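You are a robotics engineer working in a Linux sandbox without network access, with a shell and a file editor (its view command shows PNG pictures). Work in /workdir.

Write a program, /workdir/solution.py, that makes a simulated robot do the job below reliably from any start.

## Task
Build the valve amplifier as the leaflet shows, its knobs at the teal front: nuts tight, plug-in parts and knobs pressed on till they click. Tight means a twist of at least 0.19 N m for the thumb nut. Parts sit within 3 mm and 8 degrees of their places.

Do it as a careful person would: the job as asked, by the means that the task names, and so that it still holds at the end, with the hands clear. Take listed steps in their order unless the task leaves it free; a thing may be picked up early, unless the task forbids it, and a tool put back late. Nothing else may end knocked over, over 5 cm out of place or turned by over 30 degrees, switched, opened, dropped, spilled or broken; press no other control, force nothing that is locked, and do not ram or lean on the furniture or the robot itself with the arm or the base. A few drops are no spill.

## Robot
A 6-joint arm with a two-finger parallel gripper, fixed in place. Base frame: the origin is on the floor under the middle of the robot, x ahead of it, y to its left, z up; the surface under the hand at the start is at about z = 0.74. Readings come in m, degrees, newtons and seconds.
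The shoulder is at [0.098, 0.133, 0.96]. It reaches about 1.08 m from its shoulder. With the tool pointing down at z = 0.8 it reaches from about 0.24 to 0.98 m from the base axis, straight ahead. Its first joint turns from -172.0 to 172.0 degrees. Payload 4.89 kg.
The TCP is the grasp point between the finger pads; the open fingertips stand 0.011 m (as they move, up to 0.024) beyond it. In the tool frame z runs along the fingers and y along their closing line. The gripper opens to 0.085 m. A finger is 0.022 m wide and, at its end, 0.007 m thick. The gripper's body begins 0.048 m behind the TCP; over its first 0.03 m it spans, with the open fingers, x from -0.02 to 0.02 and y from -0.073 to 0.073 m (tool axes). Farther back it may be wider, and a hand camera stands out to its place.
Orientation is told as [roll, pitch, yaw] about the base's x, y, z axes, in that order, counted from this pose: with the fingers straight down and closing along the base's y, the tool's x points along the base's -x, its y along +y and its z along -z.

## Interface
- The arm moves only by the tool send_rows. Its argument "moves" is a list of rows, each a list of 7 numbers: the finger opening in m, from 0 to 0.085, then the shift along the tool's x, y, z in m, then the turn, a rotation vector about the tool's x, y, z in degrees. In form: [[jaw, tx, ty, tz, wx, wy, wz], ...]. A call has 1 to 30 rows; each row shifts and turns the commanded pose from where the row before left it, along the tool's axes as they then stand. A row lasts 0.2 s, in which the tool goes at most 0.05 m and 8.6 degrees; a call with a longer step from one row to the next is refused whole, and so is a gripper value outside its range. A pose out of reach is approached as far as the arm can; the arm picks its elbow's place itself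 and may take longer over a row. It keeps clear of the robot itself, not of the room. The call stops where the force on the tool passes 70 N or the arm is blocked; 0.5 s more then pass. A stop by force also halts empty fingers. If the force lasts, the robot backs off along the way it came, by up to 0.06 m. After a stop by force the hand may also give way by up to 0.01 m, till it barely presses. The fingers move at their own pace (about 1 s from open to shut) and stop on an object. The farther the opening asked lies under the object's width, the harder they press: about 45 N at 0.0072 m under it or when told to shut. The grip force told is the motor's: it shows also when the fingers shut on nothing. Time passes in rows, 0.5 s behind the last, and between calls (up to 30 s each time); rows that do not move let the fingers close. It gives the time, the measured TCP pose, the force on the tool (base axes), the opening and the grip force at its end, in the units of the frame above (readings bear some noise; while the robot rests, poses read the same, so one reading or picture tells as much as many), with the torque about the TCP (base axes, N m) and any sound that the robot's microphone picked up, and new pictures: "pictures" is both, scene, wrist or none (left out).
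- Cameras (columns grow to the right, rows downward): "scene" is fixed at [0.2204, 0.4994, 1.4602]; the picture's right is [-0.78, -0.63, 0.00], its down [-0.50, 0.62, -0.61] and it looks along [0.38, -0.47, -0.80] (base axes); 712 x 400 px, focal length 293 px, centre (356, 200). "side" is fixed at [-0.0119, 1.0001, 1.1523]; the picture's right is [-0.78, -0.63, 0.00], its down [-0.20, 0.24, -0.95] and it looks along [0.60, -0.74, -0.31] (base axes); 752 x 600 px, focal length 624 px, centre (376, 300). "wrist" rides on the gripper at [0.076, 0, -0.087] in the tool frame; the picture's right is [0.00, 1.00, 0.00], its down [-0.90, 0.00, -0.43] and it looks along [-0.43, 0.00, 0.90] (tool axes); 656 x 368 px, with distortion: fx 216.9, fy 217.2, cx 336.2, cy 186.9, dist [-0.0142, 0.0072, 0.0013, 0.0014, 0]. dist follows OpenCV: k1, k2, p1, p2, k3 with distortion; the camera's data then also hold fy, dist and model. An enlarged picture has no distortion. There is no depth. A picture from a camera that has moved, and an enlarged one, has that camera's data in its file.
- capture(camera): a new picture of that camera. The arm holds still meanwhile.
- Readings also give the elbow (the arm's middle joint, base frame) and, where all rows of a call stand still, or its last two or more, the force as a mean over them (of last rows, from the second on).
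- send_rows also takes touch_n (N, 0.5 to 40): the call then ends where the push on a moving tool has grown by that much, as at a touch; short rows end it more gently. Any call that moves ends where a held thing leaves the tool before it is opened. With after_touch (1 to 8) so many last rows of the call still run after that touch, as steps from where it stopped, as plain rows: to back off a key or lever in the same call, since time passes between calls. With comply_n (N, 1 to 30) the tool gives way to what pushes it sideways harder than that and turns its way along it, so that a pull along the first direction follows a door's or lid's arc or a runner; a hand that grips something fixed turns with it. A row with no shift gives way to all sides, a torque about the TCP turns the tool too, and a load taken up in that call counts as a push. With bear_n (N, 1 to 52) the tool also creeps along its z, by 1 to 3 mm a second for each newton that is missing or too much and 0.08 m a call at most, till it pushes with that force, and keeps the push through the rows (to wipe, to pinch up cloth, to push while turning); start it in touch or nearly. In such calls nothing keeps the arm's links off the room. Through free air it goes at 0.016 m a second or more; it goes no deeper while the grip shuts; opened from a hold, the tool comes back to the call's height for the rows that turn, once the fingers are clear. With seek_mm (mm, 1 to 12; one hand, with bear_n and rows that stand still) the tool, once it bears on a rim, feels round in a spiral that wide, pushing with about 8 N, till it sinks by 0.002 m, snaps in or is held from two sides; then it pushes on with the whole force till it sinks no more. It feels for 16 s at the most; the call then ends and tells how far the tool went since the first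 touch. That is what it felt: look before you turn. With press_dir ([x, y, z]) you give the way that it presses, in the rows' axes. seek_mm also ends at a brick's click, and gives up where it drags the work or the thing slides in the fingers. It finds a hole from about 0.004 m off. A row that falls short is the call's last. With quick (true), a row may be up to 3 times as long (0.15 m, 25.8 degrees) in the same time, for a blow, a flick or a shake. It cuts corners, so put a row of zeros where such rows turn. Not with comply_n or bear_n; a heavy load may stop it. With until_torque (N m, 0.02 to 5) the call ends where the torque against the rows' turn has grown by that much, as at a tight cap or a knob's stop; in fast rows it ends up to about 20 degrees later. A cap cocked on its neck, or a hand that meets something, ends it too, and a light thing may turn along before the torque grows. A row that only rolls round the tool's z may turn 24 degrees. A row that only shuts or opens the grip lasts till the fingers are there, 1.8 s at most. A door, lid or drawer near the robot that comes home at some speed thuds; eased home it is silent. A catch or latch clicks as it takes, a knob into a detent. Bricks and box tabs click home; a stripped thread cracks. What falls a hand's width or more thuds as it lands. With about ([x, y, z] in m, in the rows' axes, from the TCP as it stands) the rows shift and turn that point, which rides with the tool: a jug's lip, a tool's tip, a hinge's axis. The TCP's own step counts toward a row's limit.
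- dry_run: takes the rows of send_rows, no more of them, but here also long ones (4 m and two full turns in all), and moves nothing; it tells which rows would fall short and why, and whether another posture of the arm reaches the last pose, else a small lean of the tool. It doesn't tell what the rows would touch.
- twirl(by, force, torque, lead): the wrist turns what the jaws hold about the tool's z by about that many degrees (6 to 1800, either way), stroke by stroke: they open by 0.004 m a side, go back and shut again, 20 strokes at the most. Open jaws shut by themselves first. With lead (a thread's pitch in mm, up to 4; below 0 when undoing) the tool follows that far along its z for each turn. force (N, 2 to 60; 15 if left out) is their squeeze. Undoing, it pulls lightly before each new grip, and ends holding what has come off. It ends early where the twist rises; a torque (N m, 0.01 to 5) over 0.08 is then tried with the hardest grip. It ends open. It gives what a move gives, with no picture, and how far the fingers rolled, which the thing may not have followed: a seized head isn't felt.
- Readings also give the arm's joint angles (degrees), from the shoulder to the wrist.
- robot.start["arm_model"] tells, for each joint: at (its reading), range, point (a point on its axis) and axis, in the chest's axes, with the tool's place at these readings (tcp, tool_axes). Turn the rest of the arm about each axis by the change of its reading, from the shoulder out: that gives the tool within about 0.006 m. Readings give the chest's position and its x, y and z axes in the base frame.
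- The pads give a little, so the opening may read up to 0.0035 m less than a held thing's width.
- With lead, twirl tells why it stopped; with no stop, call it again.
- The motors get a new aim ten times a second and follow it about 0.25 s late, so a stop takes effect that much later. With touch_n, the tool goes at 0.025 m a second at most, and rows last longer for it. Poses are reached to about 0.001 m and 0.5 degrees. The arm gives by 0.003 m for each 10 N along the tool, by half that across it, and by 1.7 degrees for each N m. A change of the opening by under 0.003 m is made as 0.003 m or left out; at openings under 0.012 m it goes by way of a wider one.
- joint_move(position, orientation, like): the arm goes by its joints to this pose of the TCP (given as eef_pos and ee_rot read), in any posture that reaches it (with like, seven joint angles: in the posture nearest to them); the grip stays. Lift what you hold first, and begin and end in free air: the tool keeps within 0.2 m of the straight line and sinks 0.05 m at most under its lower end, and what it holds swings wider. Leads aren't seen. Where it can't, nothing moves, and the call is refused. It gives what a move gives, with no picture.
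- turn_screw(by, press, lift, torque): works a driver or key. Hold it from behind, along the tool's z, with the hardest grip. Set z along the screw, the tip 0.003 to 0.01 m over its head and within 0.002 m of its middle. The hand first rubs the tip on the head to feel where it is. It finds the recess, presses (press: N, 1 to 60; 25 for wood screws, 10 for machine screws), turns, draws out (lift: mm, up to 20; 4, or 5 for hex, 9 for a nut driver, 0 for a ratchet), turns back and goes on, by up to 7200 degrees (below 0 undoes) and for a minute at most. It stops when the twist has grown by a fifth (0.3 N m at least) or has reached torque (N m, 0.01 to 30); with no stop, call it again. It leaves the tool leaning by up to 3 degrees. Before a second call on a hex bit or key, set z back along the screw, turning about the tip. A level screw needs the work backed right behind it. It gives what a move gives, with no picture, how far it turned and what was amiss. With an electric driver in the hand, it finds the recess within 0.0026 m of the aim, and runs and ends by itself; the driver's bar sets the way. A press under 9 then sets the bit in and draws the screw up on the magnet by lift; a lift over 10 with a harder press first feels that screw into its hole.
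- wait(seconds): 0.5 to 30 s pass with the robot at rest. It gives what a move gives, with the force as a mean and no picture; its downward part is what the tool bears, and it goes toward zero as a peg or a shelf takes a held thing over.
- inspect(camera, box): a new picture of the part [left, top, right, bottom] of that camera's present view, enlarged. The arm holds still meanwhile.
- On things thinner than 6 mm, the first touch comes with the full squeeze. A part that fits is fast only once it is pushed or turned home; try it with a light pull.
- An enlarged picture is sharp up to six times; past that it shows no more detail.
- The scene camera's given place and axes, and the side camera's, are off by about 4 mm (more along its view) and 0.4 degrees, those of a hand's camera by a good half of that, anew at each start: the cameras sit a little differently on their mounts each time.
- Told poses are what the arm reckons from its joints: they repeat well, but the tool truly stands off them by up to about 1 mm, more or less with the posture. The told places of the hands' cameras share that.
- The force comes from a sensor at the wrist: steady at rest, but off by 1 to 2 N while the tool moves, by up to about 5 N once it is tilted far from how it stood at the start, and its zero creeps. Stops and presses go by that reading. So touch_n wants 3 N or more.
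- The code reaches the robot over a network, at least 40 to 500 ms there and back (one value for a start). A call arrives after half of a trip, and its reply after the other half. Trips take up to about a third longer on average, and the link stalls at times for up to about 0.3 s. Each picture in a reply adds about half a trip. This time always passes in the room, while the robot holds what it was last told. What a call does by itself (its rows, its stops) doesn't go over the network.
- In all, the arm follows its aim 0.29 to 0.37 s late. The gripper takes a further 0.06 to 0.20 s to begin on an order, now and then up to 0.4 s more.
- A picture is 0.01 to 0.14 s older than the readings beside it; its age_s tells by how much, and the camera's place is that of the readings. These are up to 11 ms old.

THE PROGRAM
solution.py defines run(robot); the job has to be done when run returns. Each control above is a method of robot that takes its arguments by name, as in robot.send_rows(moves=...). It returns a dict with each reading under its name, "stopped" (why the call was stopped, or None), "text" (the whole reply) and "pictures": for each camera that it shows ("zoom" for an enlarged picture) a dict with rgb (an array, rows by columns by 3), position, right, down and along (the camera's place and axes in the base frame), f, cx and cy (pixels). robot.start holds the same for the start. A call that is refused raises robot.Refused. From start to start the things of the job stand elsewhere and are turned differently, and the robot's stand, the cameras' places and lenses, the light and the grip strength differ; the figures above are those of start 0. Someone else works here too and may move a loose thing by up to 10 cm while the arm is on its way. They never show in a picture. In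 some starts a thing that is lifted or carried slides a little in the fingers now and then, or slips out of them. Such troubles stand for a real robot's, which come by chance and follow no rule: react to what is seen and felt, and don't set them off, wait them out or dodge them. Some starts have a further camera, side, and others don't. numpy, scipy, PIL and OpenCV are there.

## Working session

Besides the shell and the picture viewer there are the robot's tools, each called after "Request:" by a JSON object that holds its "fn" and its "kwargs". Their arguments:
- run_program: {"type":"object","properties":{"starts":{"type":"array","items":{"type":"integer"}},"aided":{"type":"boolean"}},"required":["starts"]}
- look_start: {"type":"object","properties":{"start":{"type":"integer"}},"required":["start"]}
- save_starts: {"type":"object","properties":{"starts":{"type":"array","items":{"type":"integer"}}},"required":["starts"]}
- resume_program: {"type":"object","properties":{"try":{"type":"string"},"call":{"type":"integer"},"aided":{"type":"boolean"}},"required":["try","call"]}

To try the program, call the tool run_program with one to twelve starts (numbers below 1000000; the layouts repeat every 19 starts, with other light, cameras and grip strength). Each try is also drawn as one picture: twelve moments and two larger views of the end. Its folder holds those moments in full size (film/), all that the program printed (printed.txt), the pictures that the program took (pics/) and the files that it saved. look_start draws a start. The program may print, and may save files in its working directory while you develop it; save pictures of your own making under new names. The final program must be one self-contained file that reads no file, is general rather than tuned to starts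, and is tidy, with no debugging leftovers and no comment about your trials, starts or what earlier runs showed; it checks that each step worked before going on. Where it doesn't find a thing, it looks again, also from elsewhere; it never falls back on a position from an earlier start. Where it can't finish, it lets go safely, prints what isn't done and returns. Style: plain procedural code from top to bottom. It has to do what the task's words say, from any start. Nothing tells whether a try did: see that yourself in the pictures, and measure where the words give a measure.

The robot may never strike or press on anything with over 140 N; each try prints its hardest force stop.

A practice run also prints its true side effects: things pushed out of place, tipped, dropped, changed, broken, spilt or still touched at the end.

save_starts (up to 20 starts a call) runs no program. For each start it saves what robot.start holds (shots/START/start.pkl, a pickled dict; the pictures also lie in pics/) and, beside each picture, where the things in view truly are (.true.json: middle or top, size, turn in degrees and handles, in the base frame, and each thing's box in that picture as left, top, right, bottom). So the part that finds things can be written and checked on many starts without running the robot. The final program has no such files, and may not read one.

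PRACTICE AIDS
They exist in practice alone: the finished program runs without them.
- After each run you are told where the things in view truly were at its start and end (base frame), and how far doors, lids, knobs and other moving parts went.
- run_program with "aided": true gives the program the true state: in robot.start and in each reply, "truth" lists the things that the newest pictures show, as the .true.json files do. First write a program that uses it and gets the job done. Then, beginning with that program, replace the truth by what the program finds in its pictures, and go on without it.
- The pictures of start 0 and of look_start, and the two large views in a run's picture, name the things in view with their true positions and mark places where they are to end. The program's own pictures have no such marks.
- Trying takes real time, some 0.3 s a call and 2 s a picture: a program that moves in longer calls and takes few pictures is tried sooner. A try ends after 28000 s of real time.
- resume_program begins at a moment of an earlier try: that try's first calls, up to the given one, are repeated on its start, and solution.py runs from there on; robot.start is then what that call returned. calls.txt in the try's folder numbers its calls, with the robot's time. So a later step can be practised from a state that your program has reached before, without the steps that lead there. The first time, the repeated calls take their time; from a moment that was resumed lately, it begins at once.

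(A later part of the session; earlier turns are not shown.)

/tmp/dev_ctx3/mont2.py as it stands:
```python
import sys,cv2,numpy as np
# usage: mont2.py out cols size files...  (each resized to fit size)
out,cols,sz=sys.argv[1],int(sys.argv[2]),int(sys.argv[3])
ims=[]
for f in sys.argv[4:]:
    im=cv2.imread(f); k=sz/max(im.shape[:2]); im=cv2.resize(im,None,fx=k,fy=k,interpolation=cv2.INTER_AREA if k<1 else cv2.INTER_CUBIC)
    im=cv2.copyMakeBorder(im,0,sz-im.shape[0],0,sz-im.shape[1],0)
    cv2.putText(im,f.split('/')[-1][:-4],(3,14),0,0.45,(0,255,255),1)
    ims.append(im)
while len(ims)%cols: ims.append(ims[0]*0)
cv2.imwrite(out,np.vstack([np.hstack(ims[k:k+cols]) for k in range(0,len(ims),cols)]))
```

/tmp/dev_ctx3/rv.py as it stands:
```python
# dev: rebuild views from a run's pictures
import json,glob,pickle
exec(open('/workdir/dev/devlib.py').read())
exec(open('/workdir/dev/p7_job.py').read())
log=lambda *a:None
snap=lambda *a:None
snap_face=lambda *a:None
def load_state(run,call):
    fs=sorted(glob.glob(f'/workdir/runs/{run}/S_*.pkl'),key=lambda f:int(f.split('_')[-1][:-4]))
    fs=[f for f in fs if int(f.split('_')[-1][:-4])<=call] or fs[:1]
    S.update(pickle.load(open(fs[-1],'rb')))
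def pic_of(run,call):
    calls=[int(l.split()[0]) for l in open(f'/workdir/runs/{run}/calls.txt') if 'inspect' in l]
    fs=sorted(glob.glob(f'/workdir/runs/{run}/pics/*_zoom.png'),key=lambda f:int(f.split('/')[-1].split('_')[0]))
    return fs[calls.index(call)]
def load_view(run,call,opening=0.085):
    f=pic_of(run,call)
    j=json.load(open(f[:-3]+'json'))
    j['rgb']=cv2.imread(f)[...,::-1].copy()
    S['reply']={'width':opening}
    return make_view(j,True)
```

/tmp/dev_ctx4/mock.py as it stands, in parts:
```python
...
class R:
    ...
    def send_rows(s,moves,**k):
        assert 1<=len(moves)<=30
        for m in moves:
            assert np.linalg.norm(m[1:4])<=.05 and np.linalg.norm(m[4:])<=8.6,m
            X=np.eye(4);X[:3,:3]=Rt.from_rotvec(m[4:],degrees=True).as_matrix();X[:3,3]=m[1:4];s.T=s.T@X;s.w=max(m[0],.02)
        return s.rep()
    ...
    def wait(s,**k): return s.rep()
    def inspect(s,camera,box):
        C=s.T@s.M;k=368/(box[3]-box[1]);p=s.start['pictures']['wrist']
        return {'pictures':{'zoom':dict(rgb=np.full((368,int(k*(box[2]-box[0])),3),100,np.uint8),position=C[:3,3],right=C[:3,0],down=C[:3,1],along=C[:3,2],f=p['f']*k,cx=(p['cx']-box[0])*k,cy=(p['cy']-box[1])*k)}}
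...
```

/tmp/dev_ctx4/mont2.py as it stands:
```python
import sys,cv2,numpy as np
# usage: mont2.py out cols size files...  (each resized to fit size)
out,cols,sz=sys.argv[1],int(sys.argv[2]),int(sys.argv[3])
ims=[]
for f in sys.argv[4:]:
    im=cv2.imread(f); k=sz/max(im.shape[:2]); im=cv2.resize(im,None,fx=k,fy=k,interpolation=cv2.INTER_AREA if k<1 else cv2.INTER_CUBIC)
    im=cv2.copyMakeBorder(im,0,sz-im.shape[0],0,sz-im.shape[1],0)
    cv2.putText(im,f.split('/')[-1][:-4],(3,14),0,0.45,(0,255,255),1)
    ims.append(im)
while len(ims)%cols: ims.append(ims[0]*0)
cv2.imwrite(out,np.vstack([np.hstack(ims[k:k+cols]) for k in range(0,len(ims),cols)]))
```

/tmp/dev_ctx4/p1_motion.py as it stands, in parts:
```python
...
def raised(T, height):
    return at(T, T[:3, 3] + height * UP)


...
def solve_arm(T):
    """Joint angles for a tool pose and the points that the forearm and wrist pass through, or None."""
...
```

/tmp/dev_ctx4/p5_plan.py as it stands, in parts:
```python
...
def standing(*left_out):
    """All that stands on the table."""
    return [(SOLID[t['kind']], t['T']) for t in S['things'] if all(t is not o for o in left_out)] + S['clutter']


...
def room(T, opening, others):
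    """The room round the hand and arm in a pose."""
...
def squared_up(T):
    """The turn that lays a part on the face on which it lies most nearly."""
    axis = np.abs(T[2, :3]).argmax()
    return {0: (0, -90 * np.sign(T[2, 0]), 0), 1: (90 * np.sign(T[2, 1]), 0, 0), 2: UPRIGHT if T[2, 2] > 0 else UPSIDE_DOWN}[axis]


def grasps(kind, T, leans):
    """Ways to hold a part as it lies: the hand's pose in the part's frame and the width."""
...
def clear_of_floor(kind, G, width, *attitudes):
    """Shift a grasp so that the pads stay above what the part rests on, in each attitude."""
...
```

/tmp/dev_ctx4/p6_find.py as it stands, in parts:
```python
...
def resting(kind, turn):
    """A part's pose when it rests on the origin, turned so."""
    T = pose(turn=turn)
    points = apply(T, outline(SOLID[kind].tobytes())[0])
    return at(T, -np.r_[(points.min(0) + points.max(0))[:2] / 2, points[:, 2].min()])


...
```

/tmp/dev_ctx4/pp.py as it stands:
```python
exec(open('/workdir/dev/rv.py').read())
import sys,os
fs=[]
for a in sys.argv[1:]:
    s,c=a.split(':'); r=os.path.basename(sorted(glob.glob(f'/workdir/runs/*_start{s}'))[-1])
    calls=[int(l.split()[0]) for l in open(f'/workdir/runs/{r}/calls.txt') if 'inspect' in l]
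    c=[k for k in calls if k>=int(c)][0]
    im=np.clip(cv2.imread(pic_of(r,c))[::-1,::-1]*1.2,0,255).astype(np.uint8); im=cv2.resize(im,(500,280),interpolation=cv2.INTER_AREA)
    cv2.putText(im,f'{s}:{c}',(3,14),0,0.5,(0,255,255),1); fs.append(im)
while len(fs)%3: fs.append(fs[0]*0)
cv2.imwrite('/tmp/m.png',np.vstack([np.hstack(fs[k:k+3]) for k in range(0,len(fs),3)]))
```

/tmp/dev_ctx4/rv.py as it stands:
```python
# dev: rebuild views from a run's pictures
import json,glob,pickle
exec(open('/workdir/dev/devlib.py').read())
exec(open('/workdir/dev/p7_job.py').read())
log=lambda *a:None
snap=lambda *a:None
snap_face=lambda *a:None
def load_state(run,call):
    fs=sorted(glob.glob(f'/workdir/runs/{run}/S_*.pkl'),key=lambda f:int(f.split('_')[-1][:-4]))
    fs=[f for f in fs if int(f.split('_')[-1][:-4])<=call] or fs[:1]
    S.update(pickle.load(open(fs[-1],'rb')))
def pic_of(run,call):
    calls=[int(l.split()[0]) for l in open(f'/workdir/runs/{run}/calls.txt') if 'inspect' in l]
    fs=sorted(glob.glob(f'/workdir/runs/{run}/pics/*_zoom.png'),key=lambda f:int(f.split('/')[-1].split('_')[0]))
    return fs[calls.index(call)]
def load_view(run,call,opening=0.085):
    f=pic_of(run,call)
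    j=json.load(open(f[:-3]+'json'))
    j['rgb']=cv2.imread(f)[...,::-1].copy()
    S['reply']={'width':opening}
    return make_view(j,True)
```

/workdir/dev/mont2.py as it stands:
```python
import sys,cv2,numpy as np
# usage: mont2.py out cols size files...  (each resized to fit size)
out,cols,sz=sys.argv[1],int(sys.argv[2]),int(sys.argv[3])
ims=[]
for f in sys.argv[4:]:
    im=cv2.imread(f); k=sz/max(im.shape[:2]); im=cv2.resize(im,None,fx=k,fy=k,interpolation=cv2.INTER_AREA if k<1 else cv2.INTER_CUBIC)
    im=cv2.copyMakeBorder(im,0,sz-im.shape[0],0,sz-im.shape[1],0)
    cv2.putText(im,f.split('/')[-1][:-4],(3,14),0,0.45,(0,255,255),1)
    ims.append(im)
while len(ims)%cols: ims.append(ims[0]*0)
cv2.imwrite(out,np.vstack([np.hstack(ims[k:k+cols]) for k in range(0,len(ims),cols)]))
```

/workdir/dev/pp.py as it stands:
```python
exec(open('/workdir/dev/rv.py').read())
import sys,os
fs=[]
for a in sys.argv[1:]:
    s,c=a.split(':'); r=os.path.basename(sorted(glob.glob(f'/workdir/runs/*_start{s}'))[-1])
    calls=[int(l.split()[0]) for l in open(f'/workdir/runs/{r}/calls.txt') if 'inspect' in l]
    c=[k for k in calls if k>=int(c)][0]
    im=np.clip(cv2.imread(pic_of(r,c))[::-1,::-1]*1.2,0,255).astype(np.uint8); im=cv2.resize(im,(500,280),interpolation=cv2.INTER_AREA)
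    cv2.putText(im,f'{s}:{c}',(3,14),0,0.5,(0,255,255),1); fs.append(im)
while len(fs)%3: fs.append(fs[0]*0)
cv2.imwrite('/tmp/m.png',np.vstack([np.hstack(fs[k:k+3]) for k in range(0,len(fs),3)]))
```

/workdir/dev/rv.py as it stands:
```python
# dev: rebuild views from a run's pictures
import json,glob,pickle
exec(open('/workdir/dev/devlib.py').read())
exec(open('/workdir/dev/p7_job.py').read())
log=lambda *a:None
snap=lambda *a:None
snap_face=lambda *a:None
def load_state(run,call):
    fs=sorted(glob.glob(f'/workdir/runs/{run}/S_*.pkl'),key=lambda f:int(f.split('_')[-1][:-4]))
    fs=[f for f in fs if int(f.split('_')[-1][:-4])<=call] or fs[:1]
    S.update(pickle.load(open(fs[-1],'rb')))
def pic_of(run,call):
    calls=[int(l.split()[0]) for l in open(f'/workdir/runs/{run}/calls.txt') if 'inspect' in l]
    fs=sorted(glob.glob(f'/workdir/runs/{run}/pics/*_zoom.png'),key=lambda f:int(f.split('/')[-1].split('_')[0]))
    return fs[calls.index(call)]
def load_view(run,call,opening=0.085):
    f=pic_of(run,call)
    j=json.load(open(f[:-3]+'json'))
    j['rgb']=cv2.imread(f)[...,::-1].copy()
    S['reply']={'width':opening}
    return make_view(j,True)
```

```bash
cd /workdir; cat > /tmp/t.py <<'E'
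exec(open('/workdir/dev/rv.py').read())
np.set_printoptions(precision=3,suppress=True,linewidth=200)
load_state('022_start43',490)
th=[t for t in S['things'] if t['kind']=='nut' and t['seat'] is None]
for t in th: print(t['T'][:3,3], squared_up(t['T']))
t=th[-1]; T=t['T']
for s,U in standing(t):
    g=gap(SOLID['nut'],T,[(s,U)])
    if g<0.03: print('near',g,len(s),U[:3,3],s[:,4].max())
for G,w in grasps('nut',T,(0,-45,45)):
    G2=clear_of_floor('nut',G,w,T,resting('nut',UPRIGHT))
    print(w,G2[:3,3],G2[:3,2],'room',round(room(T@G2,w+SPARE,standing(t))*1000,1), solve_arm(raised(T@G2,.1)) is not None)
E
python3 /tmp/t.py; python3 dev/pp.py 43:484 43:486 43:488 38:478
```

```text
[0.575 0.125 0.74 ] (0, 0, 0)
[0.767 0.346 0.753] (0, np.float64(90.0), 0)
near -0.005237326806223893 1 [0.736 0.305 0.758] -0.003
0.024399999999999998 [-0.017  0.     0.013] [1. 0. 0.] room -5.7 True
0.024399999999999998 [-0.015  0.     0.027] [ 0.707  0.    -0.707] room -1000.0 False
0.024399999999999998 [-0.015  0.     0.02 ] [0.707 0.    0.707] room -6.6 True
0.024399999999999998 [-0.017  0.     0.013] [1. 0. 0.] room -5.7 True
0.024399999999999998 [-0.015  0.     0.02 ] [0.707 0.    0.707] room -6.6 True
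0.024399999999999998 [-0.015  0.     0.027] [ 0.707  0.    -0.707] room -1000.0 False
0.0136 [-0.017  0.     0.016] [1. 0. 0.] room -5.2 True
0.0136 [-0.015 -0.012  0.016] [0.707 0.707 0.   ] room -1000.0 False
0.0136 [-0.015  0.012  0.016] [ 0.707 -0.707  0.   ] room -25.5 True
0.0136 [-0.017  0.     0.016] [1. 0. 0.] room -5.2 True
0.0136 [-0.015  0.012  0.016] [ 0.707 -0.707  0.   ] room -25.5 True
0.0136 [-0.015 -0.012  0.016] [0.707 0.707 0.   ] room -1000.0 FalseTraceback (most recent call last):
  File "/workdir/dev/pp.py", line 7, in <module>
    c=[k for k in calls if k>=int(c)][0]
      ~~~~~~~~~~~~~~~~~~~~~~~~~~~~~~~^^^
IndexError: list index out of range
```

View /tmp/m.png

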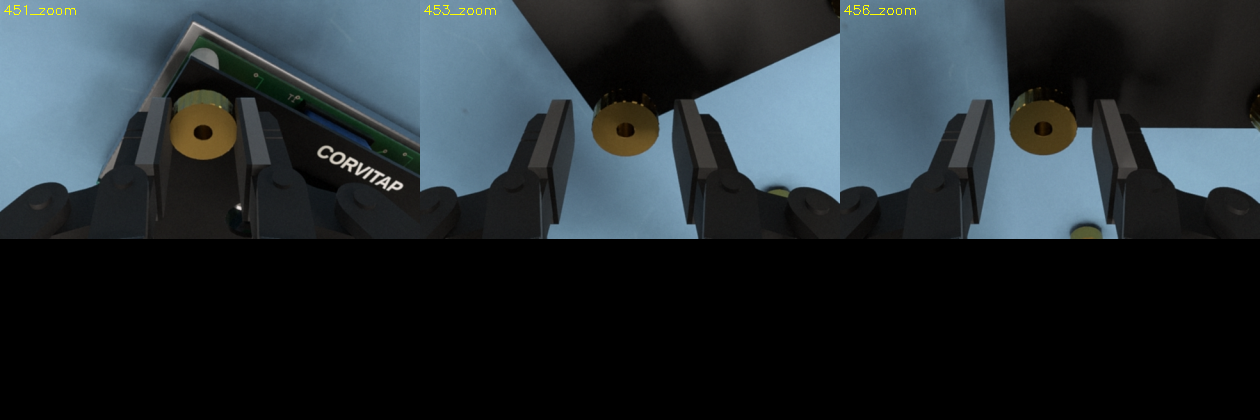

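```bash
cd /workdir; grep inspect runs/022_start43/calls.txt | tail -5; python3 dev/mont2.py /tmp/m.png 2 640 $(ls runs/022_start43/pics/*zoom.png | sort -t/ -k4 -n | tail -4)
```

```text
442 1222.0 s inspect
484 1759.4 s inspect
486 1761.7 s inspect
488 1764.0 s inspect
490 1766.9 s inspect
```

View /tmp/m.png

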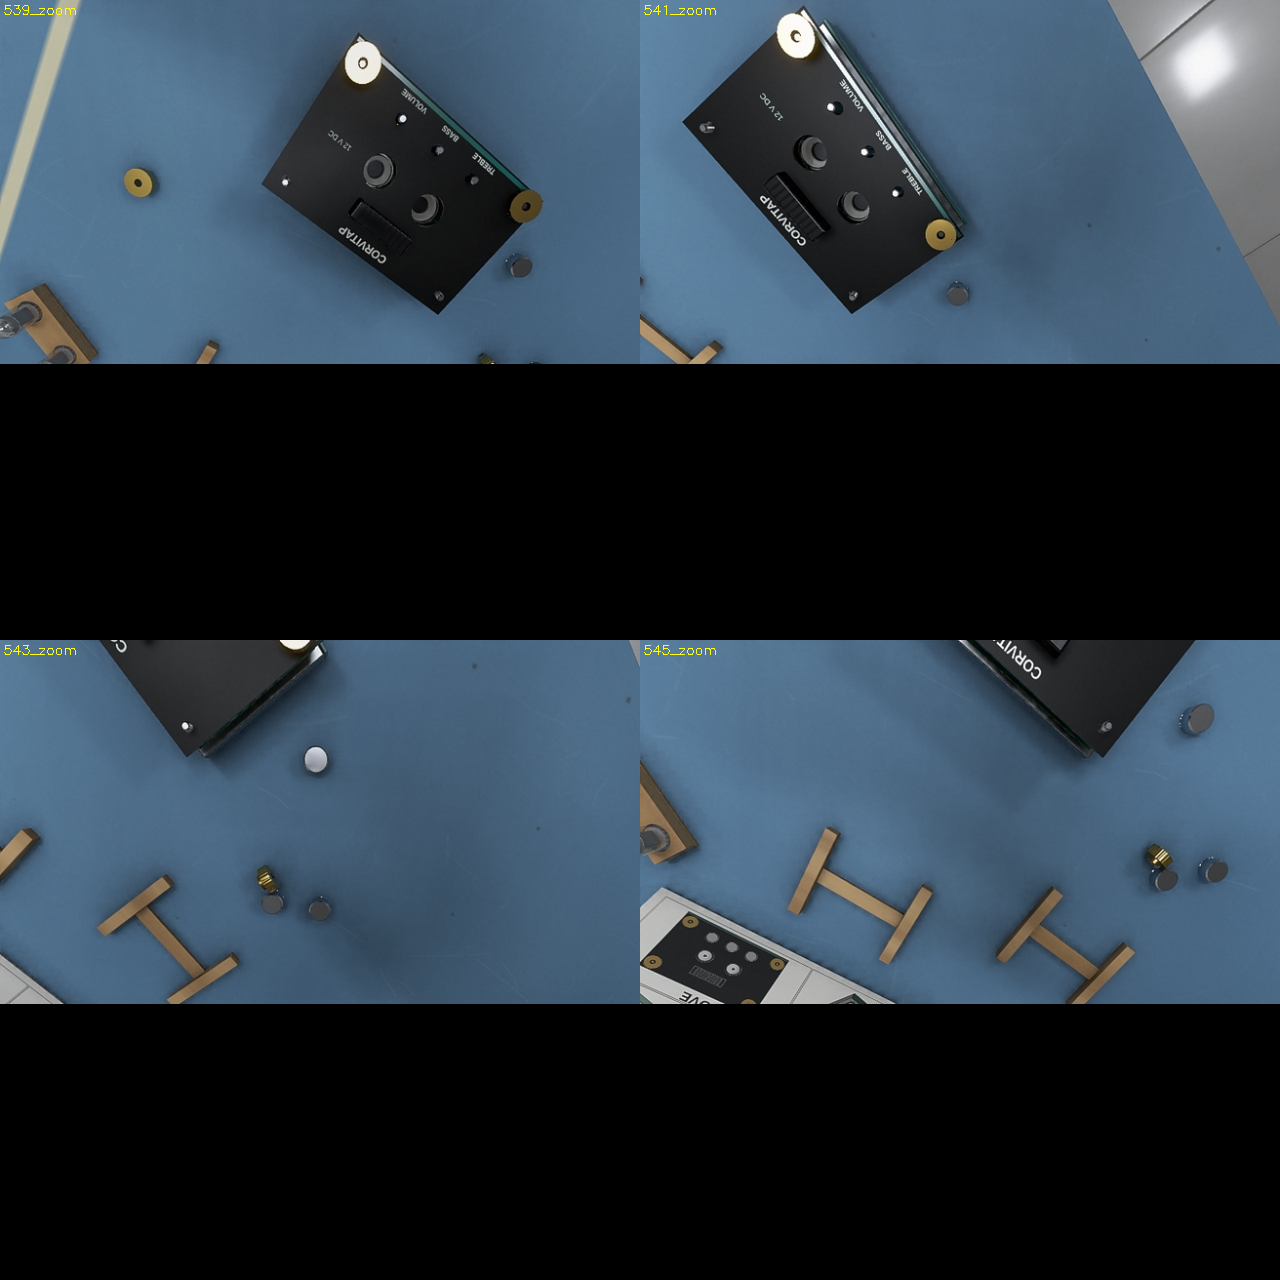

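```bash
cd /workdir; ls -d runs/0{18,19,20,21,22}_* | tr '\n' ' '; echo; grep -h -B3 -E "trouble .*slipped|leaves|left the" runs/*/log.txt | grep -E "!|slipped|held|deck|grip " | cut -c1-200 | head -50
```

```text
runs/018_start8 runs/019_start27 runs/019_start46 runs/020_start27 runs/021_start20 runs/021_start23 runs/021_start27 runs/021_start33 runs/022_start38 runs/022_start39 runs/022_start40 runs/022_start41 runs/022_start42 runs/022_start43 runs/022_start44 runs/022_start45 runs/022_start47 runs/022_start48 runs/022_start49 runs/022_start52 
  1054 c374 held 0.95 [-0.31 0.14 -0.33] [-0.31 -0.45 -0.0019]
  1056 c376    ! send_rows {'stopped': 'stopped in row 6: the held thing left the tool; the commanded pose is now the measured one'}
  1058 c376 trouble the nut slipped out of the fingers
  1081 c391 held 0.98 [-0.69 0.14 0.76] [-0.29 -0.45 -0.0008]
  1081 c392    ! send_rows {'stopped': 'stopped in row 5: the held thing left the tool; the commanded pose is now the measured one'}
  1083 c392 trouble the nut slipped out of the fingers
  1108 c407 held 0.96 [-0.07 0.12 1.00] [0.19 -0.47 0.0000]
  1111 c409    ! send_rows {'stopped': 'stopped in row 1: the held thing left the tool; the commanded pose is now the measured one'}
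  1112 c409 trouble the nut slipped out of the fingers
   508 c278 held 0.77 [-0.03 0.44 -0.08] [0.0039 0.06 -0.0036]
   513 c281 deck 0.84 <-0.0 -0.3 0.0|-0.0 -0.0 0.2>
   514 c283 grip sleeve 0.69 0.35 [0.17 -0.04 0.19] [0.06 0.06 0.0001]
   516 c285    ! send_rows {'stopped': 'stopped in row 20: the held thing left the tool; the commanded pose is now the measured one'}
   520 c285 trouble the sleeve slipped out of the fingers
```

```bash
cd /workdir; for r in runs/0{18,19,20,21,22}_*; do [ -f $r/log.txt ] && echo $r $(grep -c DONE $r/log.txt) picks $(grep -c " shut " $r/log.txt) slips $(grep -c "slipped" $r/log.txt) slides $(awk '$3=="grip" && $5-$6>0.1' $r/log.txt | wc -l); done; grep -n -A12 "plan nut" runs/022_start41/log.txt | cut -c1-180 | grep -v twirl | sed -n 1,60p | grep -E -B2 -A4 "slipped" | head -40
```

```text
runs/021_start20 14 picks 24 slips 0 slides 22
runs/021_start23 5 picks 8 slips 0 slides 8
runs/021_start27 20 picks 25 slips 0 slides 28
runs/021_start33 5 picks 17 slips 0 slides 17
runs/022_start38 14 picks 22 slips 0 slides 1
runs/022_start39 0 picks 0 slips 0 slides 0
runs/022_start40 20 picks 26 slips 0 slides 1
runs/022_start41 20 picks 28 slips 3 slides 1
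runs/022_start42 0 picks 0 slips 0 slides 0
runs/022_start43 13 picks 21 slips 0 slides 0
runs/022_start44 20 picks 27 slips 0 slides 1
runs/022_start45 7 picks 14 slips 1 slides 4
runs/022_start47 20 picks 27 slips 0 slides 2
runs/022_start48 0 picks 0 slips 0 slides 0
runs/022_start49 0 picks 0 slips 0 slides 0
runs/022_start52 0 picks 0 slips 0 slides 0
199-  1054 c374 held 0.95 [-0.31 0.14 -0.33] [-0.31 -0.45 -0.0019]
200-  1056 c376    ! send_rows {'stopped': 'stopped in row 6: the held thing left the tool; the commanded pose is now the measured one'}
201-  1058 c376 trouble the nut slipped out of the fingers
202-  1071 c385 found nut 1.41 <587.7 -447.1 740.9|0.0 0.0 0.0>
203:  1071 c385 plan nut True <0.0 0.0 27.6|68.9 166.3 0.0> <454.8 -254.1 801.9|0.0 -0.0 14.3>
204-  1074 c387 confirm nut 0.95 0.95 [0.23 -0.12 -0.0000]
205-  1081 c390 shut nut 23.90 24.40 39.90 [-0.50 0.20 0.60]
206-  1081 c391 held 0.98 [-0.69 0.14 0.76] [-0.29 -0.45 -0.0008]
207-  1081 c392    ! send_rows {'stopped': 'stopped in row 5: the held thing left the tool; the commanded pose is now the measured one'}
208-  1083 c392 trouble the nut slipped out of the fingers
209-  1097 c401 found nut 1.45 <584.9 -450.3 740.9|0.0 -0.0 0.0>
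210:  1097 c401 plan nut True <0.0 0.0 27.6|166.3 68.9 0.0> <454.8 -254.1 801.9|0.0 -0.0 104.3>
211-  1101 c403 confirm nut 0.93 0.95 [0.34 -0.26 -0.0000]
212-  1108 c406 shut nut 23.90 24.40 39.80 [-0.80 -0.10 0.00]
213-  1108 c407 held 0.96 [-0.07 0.12 1.00] [0.19 -0.47 0.0000]
214-  1111 c409    ! send_rows {'stopped': 'stopped in row 1: the held thing left the tool; the commanded pose is now the measured one'}
215-  1112 c409 trouble the nut slipped out of the fingers
216-  1126 c418 found nut 1.46 <577.8 -444.7 740.9|0.0 -0.0 -0.0>
217:  1126 c418 plan nut True <0.0 0.0 27.6|23.5 178.5 0.0> <454.8 -254.1 801.9|0.0 -0.0 -15.7>
218-  1130 c420 confirm nut 0.88 0.95 [-0.06 0.30 -0.0000]
219-  1137 c423 shut nut 24.80 24.40 39.60 [-0.80 -0.80 0.80]
```

```bash
cd /workdir; sed -n 194,200p runs/022_start41/log.txt | cut -c1-160; cat > solution.py <<'E'
def run(robot):
    def show(r): print({k:r[k] for k in r if k in ('clock','eef_pos','width','stopped','heard')})
    show(robot.start)
    for k in range(5):
        show(robot.send_rows(moves=[[0,0,0,-0.01,0,0,0]]*4+[[0,0,0,-0.02,0,0,0]]*2+[[0,0.02,0,0,0,0,0]]*3+[[0,-0.02,0,0,0,0,0]]*3))
        r=robot.send_rows(moves=[[0,0,0,0.02,0,0,0]]*4)
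        if r['width']<0.02: break
        robot.send_rows(moves=[[0.035,0,0,0,0,0,0]])
        robot.send_rows(moves=[[0,0,0,0,0,0,0]])
E
```

```text
  1042 c367 nut 0.85 <0.4 0.1 0.8|0.1 0.2 -0.0>
  1044 c368 DONE nut
  1044 c368 plan nut True <0.0 0.0 27.6|68.9 166.3 0.0> <454.8 -254.1 801.9|0.0 -0.0 14.3>
  1048 c370 confirm nut 0.93 0.95 [-1.56 -0.06 0.0000]
  1054 c373 shut nut 23.90 24.40 40.00 [-1.70 0.00 -0.20]
  1054 c374 held 0.95 [-0.31 0.14 -0.33] [-0.31 -0.45 -0.0019]
  1056 c376    ! send_rows {'stopped': 'stopped in row 6: the held thing left the tool; the commanded pose is now the measured one'}
```

Request:
{"fn": "resume_program", "kwargs": {"try": "022_start41", "call": 374}}

```text
start 41: the program ran to its end; ended at 1059 s after 2 calls; force stops 0; side effects: va nut1 is still touched; picture: runs/027_start41/film.png
truly, at the start (base frame, m): amplifier chassis middle [0.536, -0.305, 0.776], turned -1.0 degrees; amplifier board middle [0.729, -0.068, 0.779], turned -86.0 degrees; top plate middle [0.719, -0.306, 0.764], turned -85.0 degrees; spacer sleeve middle [0.406, -0.319, 0.757], turned 28.0 degrees; spacer sleeve middle [0.574, -0.567, 0.757], turned -91.0 degrees; spacer sleeve middle [0.566, -0.527, 0.757], turned -114.0 degrees; spacer sleeve middle [0.467, -0.454, 0.757], turned -179.0 degrees; transformer middle [0.545, 0.026, 0.754], turned 155.0 degrees; speaker relay middle [0.632, 0.032, 0.75], turned -29.0 degrees; finned regulator middle [0.485, -0.049, 0.748], turned 78.0 degrees; can capacitor middle [0.361, -0.106, 0.751], turned -151.0 degrees; can capacitor middle [0.542, -0.413, 0.751], turned 73.0 degrees; radio valve middle [0.725, -0.526, 0.779], turned -59.0 degrees; radio valve middle [0.753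, -0.573, 0.779], turned -59.0 degrees; control knob middle [0.582, -0.136, 0.748], turned -102.0 degrees; control knob middle [0.452, -0.204, 0.748], turned -88.0 degrees
truly, at the end (base frame, m): amplifier chassis middle [0.536, -0.305, 0.776], turned -1.0 degrees; amplifier board middle [0.535, -0.303, 0.789], turned -1.0 degrees; top plate middle [0.535, -0.303, 0.809], turned -1.0 degrees; spacer sleeve middle [0.454, -0.35, 0.782], turned 54.0 degrees; spacer sleeve middle [0.617, -0.256, 0.782], turned -47.0 degrees; spacer sleeve middle [0.456, -0.254, 0.782], turned -69.0 degrees; spacer sleeve middle [0.616, -0.352, 0.782], turned -165.0 degrees; transformer middle [0.536, -0.266, 0.779], turned -1.0 degrees; speaker relay middle [0.47, -0.311, 0.778], turned 0.0 degrees; finned regulator middle [0.6, -0.312, 0.78], turned 180.0 degrees; can capacitor middle [0.586, -0.27, 0.78], turned -107.0 degrees; can capacitor middle [0.486, -0.269, 0.78], turned 132.0 degrees; radio valve middle [0.725, -0.526, 0.779], turned -59.0 degrees; radio valve middle [0.753, -0.573, 0.779], turned -59.0 degrees; control knob middle [0.582, -0.136, 0.748], turned -102.0 degrees; control knob middle [0.452, -0.204, 0.748], turned -88.0 degrees
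{'stopped': None, 'clock': 1054.2, 'eef_pos': [0.6025, -0.4817, 0.7679], 'width': 0.0239}
{'stopped': 'stopped in row 11: the held thing left the tool; the commanded pose is now the measured one', 'clock': 1057.3, 'eef_pos': [0.5778, -0.4543, 0.8472], 'width': 0.0, 'heard': 'thud'}
```

```bash
cd /workdir; cat > solution.py <<'E'
def run(robot):
    def show(r): print({k:r[k] for k in r if k in ('clock','width','stopped','heard','grip_force')})
    robot.inspect(camera='wrist',box=[296,190,376,260])
    show(robot.wait(seconds=8))
    robot.inspect(camera='wrist',box=[296,190,376,260])
    show(robot.send_rows(moves=[[0,0,0,-0.004,0,0,0]]))
    robot.inspect(camera='wrist',box=[296,190,376,260])
    for k in range(3):
        show(robot.wait(seconds=3))
        robot.inspect(camera='wrist',box=[296,190,376,260])
    for k in range(6):
        show(robot.send_rows(moves=[[0,0,0,-0.01,0,0,0]]))
        robot.inspect(camera='wrist',box=[296,190,376,260])
E
```

```text
(no output)
```

Request:
{"fn": "resume_program", "kwargs": {"try": "022_start41", "call": 374}}

```text
start 41: the program ran to its end; ended at 1088 s after 23 calls; force stops 0; side effects: va nut1 is still touched; picture: runs/028_start41/film.png
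truly, at the start (base frame, m): amplifier chassis middle [0.536, -0.305, 0.776], turned -1.0 degrees; amplifier board middle [0.729, -0.068, 0.779], turned -86.0 degrees; top plate middle [0.719, -0.306, 0.764], turned -85.0 degrees; spacer sleeve middle [0.406, -0.319, 0.757], turned 28.0 degrees; spacer sleeve middle [0.574, -0.567, 0.757], turned -91.0 degrees; spacer sleeve middle [0.566, -0.527, 0.757], turned -114.0 degrees; spacer sleeve middle [0.467, -0.454, 0.757], turned -179.0 degrees; transformer middle [0.545, 0.026, 0.754], turned 155.0 degrees; speaker relay middle [0.632, 0.032, 0.75], turned -29.0 degrees; finned regulator middle [0.485, -0.049, 0.748], turned 78.0 degrees; can capacitor middle [0.361, -0.106, 0.751], turned -151.0 degrees; can capacitor middle [0.542, -0.413, 0.751], turned 73.0 degrees; radio valve middle [0.725, -0.526, 0.779], turned -59.0 degrees; radio valve middle [0.753, -0.573, 0.779], turned -59.0 degrees; control knob middle [0.582, -0.136, 0.748], turned -102.0 degrees; control knob middle [0.452, -0.204, 0.748], turned -88.0 degrees
truly, at the end (base frame, m): amplifier chassis middle [0.536, -0.305, 0.776], turned -1.0 degrees; amplifier board middle [0.535, -0.303, 0.789], turned -1.0 degrees; top plate middle [0.535, -0.303, 0.809], turned -1.0 degrees; spacer sleeve middle [0.454, -0.35, 0.782], turned 54.0 degrees; spacer sleeve middle [0.456, -0.254, 0.782], turned -69.0 degrees; spacer sleeve middle [0.616, -0.352, 0.782], turned -165.0 degrees; transformer middle [0.536, -0.266, 0.779], turned -1.0 degrees; speaker relay middle [0.47, -0.311, 0.778], turned 0.0 degrees; can capacitor middle [0.586, -0.27, 0.78], turned -107.0 degrees; radio valve middle [0.725, -0.526, 0.779], turned -59.0 degrees; radio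 valve middle [0.753, -0.573, 0.779], turned -59.0 degrees; control knob middle [0.582, -0.136, 0.748], turned -102.0 degrees; control knob middle [0.452, -0.204, 0.748], turned -88.0 degrees; control knob middle [0.601, -0.087, 0.748], turned -80.0 degrees; thumb nut middle [0.454, -0.35, 0.808], turned -11.0 degrees; thumb nut middle [0.602, -0.481, 0.81], turned -63.0 degrees
{'stopped': None, 'clock': 1063.7, 'width': 0.0239, 'grip_force': 39.2}
{'stopped': None, 'clock': 1065.3, 'width': 0.0239, 'grip_force': 39.6}
{'stopped': None, 'clock': 1069.4, 'width': 0.0239, 'grip_force': 39.3}
{'stopped': None, 'clock': 1073.6, 'width': 0.0239, 'grip_force': 39.7}
{'stopped': None, 'clock': 1077.8, 'width': 0.0239, 'grip_force': 39.9}
{'stopped': None, 'clock': 1079.3, 'width': 0.0239, 'grip_force': 39.6}
{'stopped': None, 'clock': 1081.1, 'width': 0.0239, 'grip_force': 39.3}
{'stopped': None, 'clock': 1082.6, 'width': 0.0239, 'grip_force': 40.1}
{'stopped': None, 'clock': 1084.1, 'width': 0.0239, 'grip_force': 39.6}
{'stopped': None, 'clock': 1085.7, 'width': 0.0239, 'grip_force': 40.1}
{'stopped': None, 'clock': 1087.2, 'width': 0.0239, 'grip_force': 39.7}
```

```bash
cd /workdir; python3 - <<'E'
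import glob,cv2,numpy as np
fs=sorted(glob.glob('runs/028_start41/pics/*zoom.png'),key=lambda f:int(f.split('/')[-1].split('_')[0]))[-12:]
ims=[cv2.resize(cv2.imread(f)[::-1,::-1],(210,184),interpolation=cv2.INTER_AREA) for f in fs]
cv2.imwrite('/tmp/m.png',np.vstack([np.hstack(ims[:6]),np.hstack(ims[6:])]))
E
```

```text
(no output)
```

View /tmp/m.png

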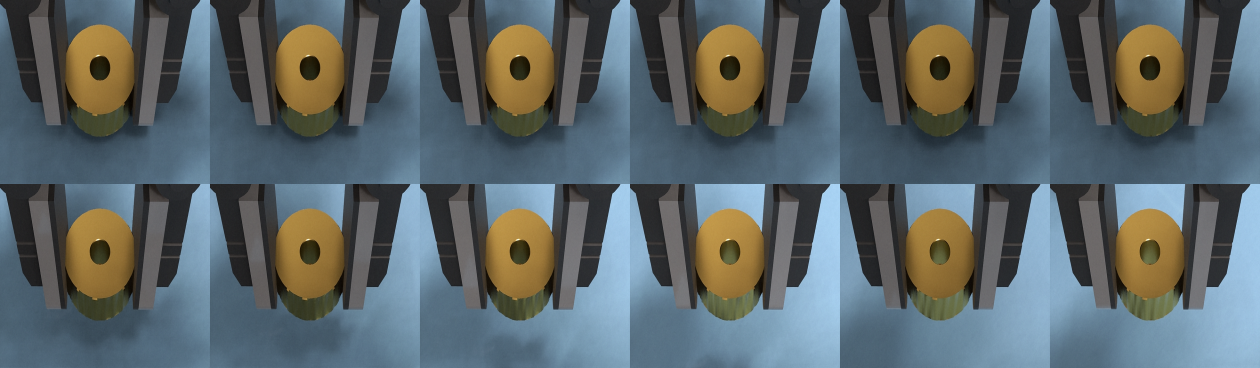

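```bash
cd /workdir; cat > solution.py <<'E'
def run(robot):
    def show(r): print(r['clock'],r['eef_pos'],r['width'],r['stopped']); return r['width']<0.02
    show(robot.send_rows(moves=[[0,0,0,-0.004,0,0,0]]))
    for k in range(4):
        if show(robot.send_rows(moves=([[0,0.015,0,0,0,0,0],[0,-0.015,0,0,0,0,0],[0,0,0,-0.008,0,0,0],[0,0,0,0.008,0,0,0],[0,0,0,0,0,0,8],[0,0,0,0,0,0,-8]]*5))): return
    for k in range(6):
        if show(robot.send_rows(moves=[[0,0,0,-0.01,0,0,0]]*4+[[0,0,0,-0.02,0,0,0]]*2+[[0,0.02,0,0,0,0,0]]*3+[[0,-0.02,0,0,0,0,0]]*3+[[0,0,0,0.02,0,0,0]]*4)): return
E
```

```text
(no output)
```

Request:
{"fn": "resume_program", "kwargs": {"try": "022_start41", "call": 374}}

```text
start 41: the program ran to its end; ended at 1087 s after 6 calls; force stops 0; side effects: none; picture: runs/029_start41/film.png
truly, at the start (base frame, m): amplifier chassis middle [0.536, -0.305, 0.776], turned -1.0 degrees; amplifier board middle [0.729, -0.068, 0.779], turned -86.0 degrees; top plate middle [0.719, -0.306, 0.764], turned -85.0 degrees; spacer sleeve middle [0.406, -0.319, 0.757], turned 28.0 degrees; spacer sleeve middle [0.574, -0.567, 0.757], turned -91.0 degrees; spacer sleeve middle [0.566, -0.527, 0.757], turned -114.0 degrees; spacer sleeve middle [0.467, -0.454, 0.757], turned -179.0 degrees; transformer middle [0.545, 0.026, 0.754], turned 155.0 degrees; speaker relay middle [0.632, 0.032, 0.75], turned -29.0 degrees; finned regulator middle [0.485, -0.049, 0.748], turned 78.0 degrees; can capacitor middle [0.361, -0.106, 0.751], turned -151.0 degrees; can capacitor middle [0.542, -0.413, 0.751], turned 73.0 degrees; radio valve middle [0.725, -0.526, 0.779], turned -59.0 degrees; radio valve middle [0.753, -0.573, 0.779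], turned -59.0 degrees; control knob middle [0.582, -0.136, 0.748], turned -102.0 degrees; control knob middle [0.452, -0.204, 0.748], turned -88.0 degrees
truly, at the end (base frame, m): amplifier chassis middle [0.536, -0.305, 0.776], turned -1.0 degrees; amplifier board middle [0.535, -0.303, 0.789], turned -1.0 degrees; top plate middle [0.535, -0.303, 0.809], turned -1.0 degrees; spacer sleeve middle [0.454, -0.35, 0.782], turned 54.0 degrees; spacer sleeve middle [0.456, -0.254, 0.782], turned -69.0 degrees; spacer sleeve middle [0.616, -0.352, 0.782], turned -165.0 degrees; transformer middle [0.536, -0.266, 0.779], turned -1.0 degrees; speaker relay middle [0.47, -0.311, 0.778], turned 0.0 degrees; can capacitor middle [0.586, -0.27, 0.78], turned -107.0 degrees; radio valve middle [0.725, -0.526, 0.779], turned -59.0 degrees; radio valve middle [0.753, -0.573, 0.779], turned -59.0 degrees; control knob middle [0.582, -0.136, 0.748], turned -102.0 degrees; control knob middle [0.452, -0.204, 0.748], turned -88.0 degrees; control knob middle [0.601, -0.087, 0.748], turned -80.0 degrees; thumb nut middle [0.454, -0.35, 0.808], turned -11.0 degrees; thumb nut middle [0.577, -0.454, 0.746], turned -63.0 degrees
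1055.5 [0.6023, -0.4818, 0.7708] 0.0239 None
1062.4 [0.603, -0.4821, 0.7713] 0.0239 None
1069.3 [0.6025, -0.4819, 0.7712] 0.0239 None
1076.2 [0.6027, -0.4819, 0.7714] 0.0239 None
1083.2 [0.6026, -0.4824, 0.7714] 0.0239 None
1086.4 [0.6028, -0.4817, 0.8437] 0.0 stopped in row 13: the held thing left the tool; the commanded pose is now the measured one
```

```bash
cd /workdir; cat > solution.py <<'E'
def run(robot):
    def show(n,r): print(n,r['clock'],r['eef_pos'][2],r['ee_rot'][2],r['joint angles'][6],r['contact_force'],r['ft_torque'][2],r['width'],r.get('heard'),str(r['stopped'])[:20])
    robot.send_rows(moves=[[0,0,0,-0.004,0,0,0]]*2)
    robot.send_rows(moves=[[0,0,0,0,0,0,-22]]*7)
    show('touch',robot.send_rows(moves=[[0,0,0,0.002,0,0,0]]*7,touch_n=5))
    for k in range(6):
        show('roll',robot.send_rows(moves=[[0,0,0,0,0,0,7.9]]*7,bear_n=4))
        show(' pull',robot.send_rows(moves=[[0,0,0,-0.001,0,0,0]]*3+[[0]*7]*2))
        robot.send_rows(moves=[[0,0,0,0.001,0,0,0]]*2)
E
```

```text
(no output)
```

Request:
{"fn": "resume_program", "kwargs": {"try": "022_start38", "call": 400}}

```text
start 38: the program ran to its end; ended at 1162 s after 21 calls; force stops 0; side effects: va nut3 is still touched; picture: runs/030_start38/film.png
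truly, at the start (base frame, m): amplifier chassis middle [0.574, 0.376, 0.776], turned 90.0 degrees; amplifier board middle [0.797, 0.591, 0.78], turned -88.0 degrees; top plate middle [0.798, 0.335, 0.764], turned -91.0 degrees; spacer sleeve middle [0.45, 0.246, 0.757], turned 169.0 degrees; spacer sleeve middle [0.45, 0.086, 0.757], turned 165.0 degrees; spacer sleeve middle [0.764, 0.061, 0.757], turned -166.0 degrees; spacer sleeve middle [0.683, 0.308, 0.757], turned -131.0 degrees; transformer middle [0.551, 0.662, 0.754], turned -90.0 degrees; speaker relay middle [0.745, 0.464, 0.75], turned 85.0 degrees; finned regulator middle [0.437, 0.504, 0.748], turned 168.0 degrees; can capacitor middle [0.424, 0.414, 0.751], turned 148.0 degrees; can capacitor middle [0.622, 0.673, 0.751], turned -84.0 degrees; radio valve middle [0.726, 0.189, 0.779], turned -69.0 degrees; radio valve middle [0.745, 0.138, 0.779], turned -69.0 degrees; control knob middle [0.665, 0.543, 0.748], turned -57.0 degrees; control knob middle [0.535, 0.509, 0.748], turned -81.0 degrees
truly, at the end (base frame, m): amplifier chassis middle [0.574, 0.376, 0.776], turned 90.0 degrees; amplifier board middle [0.571, 0.377, 0.789], turned 90.0 degrees; top plate middle [0.572, 0.377, 0.809], turned 89.0 degrees; spacer sleeve middle [0.62, 0.457, 0.782], turned -176.0 degrees; spacer sleeve middle [0.523, 0.296, 0.782], turned -179.0 degrees; spacer sleeve middle [0.525, 0.458, 0.782], turned -137.0 degrees; transformer middle [0.534, 0.377, 0.779], turned 90.0 degrees; finned regulator middle [0.581, 0.442, 0.78], turned -91.0 degrees; can capacitor middle [0.538, 0.327, 0.78], turned 167.0 degrees; can capacitor middle [0.539, 0.427, 0.78], turned -78.0 degrees; radio valve middle [0.726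, 0.189, 0.779], turned -69.0 degrees; radio valve middle [0.745, 0.138, 0.779], turned -69.0 degrees; control knob middle [0.665, 0.543, 0.748], turned -57.0 degrees; control knob middle [0.535, 0.509, 0.748], turned -81.0 degrees; control knob middle [0.608, 0.507, 0.748], turned -65.0 degrees; thumb nut middle [0.621, 0.457, 0.808], turned 46.0 degrees
touch 1129.1 0.8356 -176.6 -164.8 [0.3, 0.6, 0.6] 0.0 0.0244 None stopped in row 7: th
roll 1131.4 0.8354 128.4 -109.9 [-1.8, -3.1, 2.9] 0.05 0.0244 None None
 pull 1133.3 0.8354 128.3 -109.8 [-0.3, -2.5, -4.1] 0.01 0.0244 None None
roll 1136.9 0.8353 73.0 -54.5 [-2.0, -2.9, 3.0] 0.04 0.0244 None None
 pull 1138.8 0.8353 72.9 -54.3 [-0.8, -2.1, -1.7] -0.01 0.0244 None None
roll 1142.3 0.8351 17.8 0.8 [0.6, -4.4, 2.5] 0.03 0.0244 None None
 pull 1144.2 0.8351 17.7 0.9 [2.5, -3.2, -4.5] 0.03 0.0244 None None
roll 1148.0 0.8349 -37.5 56.0 [-1.6, -4.1, 3.7] 0.05 0.0244 None None
 pull 1149.9 0.8349 -37.6 56.2 [0.3, -2.4, -4.4] 0.02 0.0244 None None
roll 1153.5 0.8348 -92.8 111.4 [-2.3, -3.0, 3.7] 0.05 0.0244 None None
 pull 1155.4 0.8348 -92.9 111.5 [-0.2, -2.3, -4.2] 0.01 0.0244 None None
roll 1159.0 0.8346 -147.9 166.4 [-1.9, -3.2, 2.8] 0.06 0.0244 None None
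 pull 1160.9 0.8346 -148.0 166.6 [-0.7, -1.9, -2.2] 0.02 0.0244 None None
```

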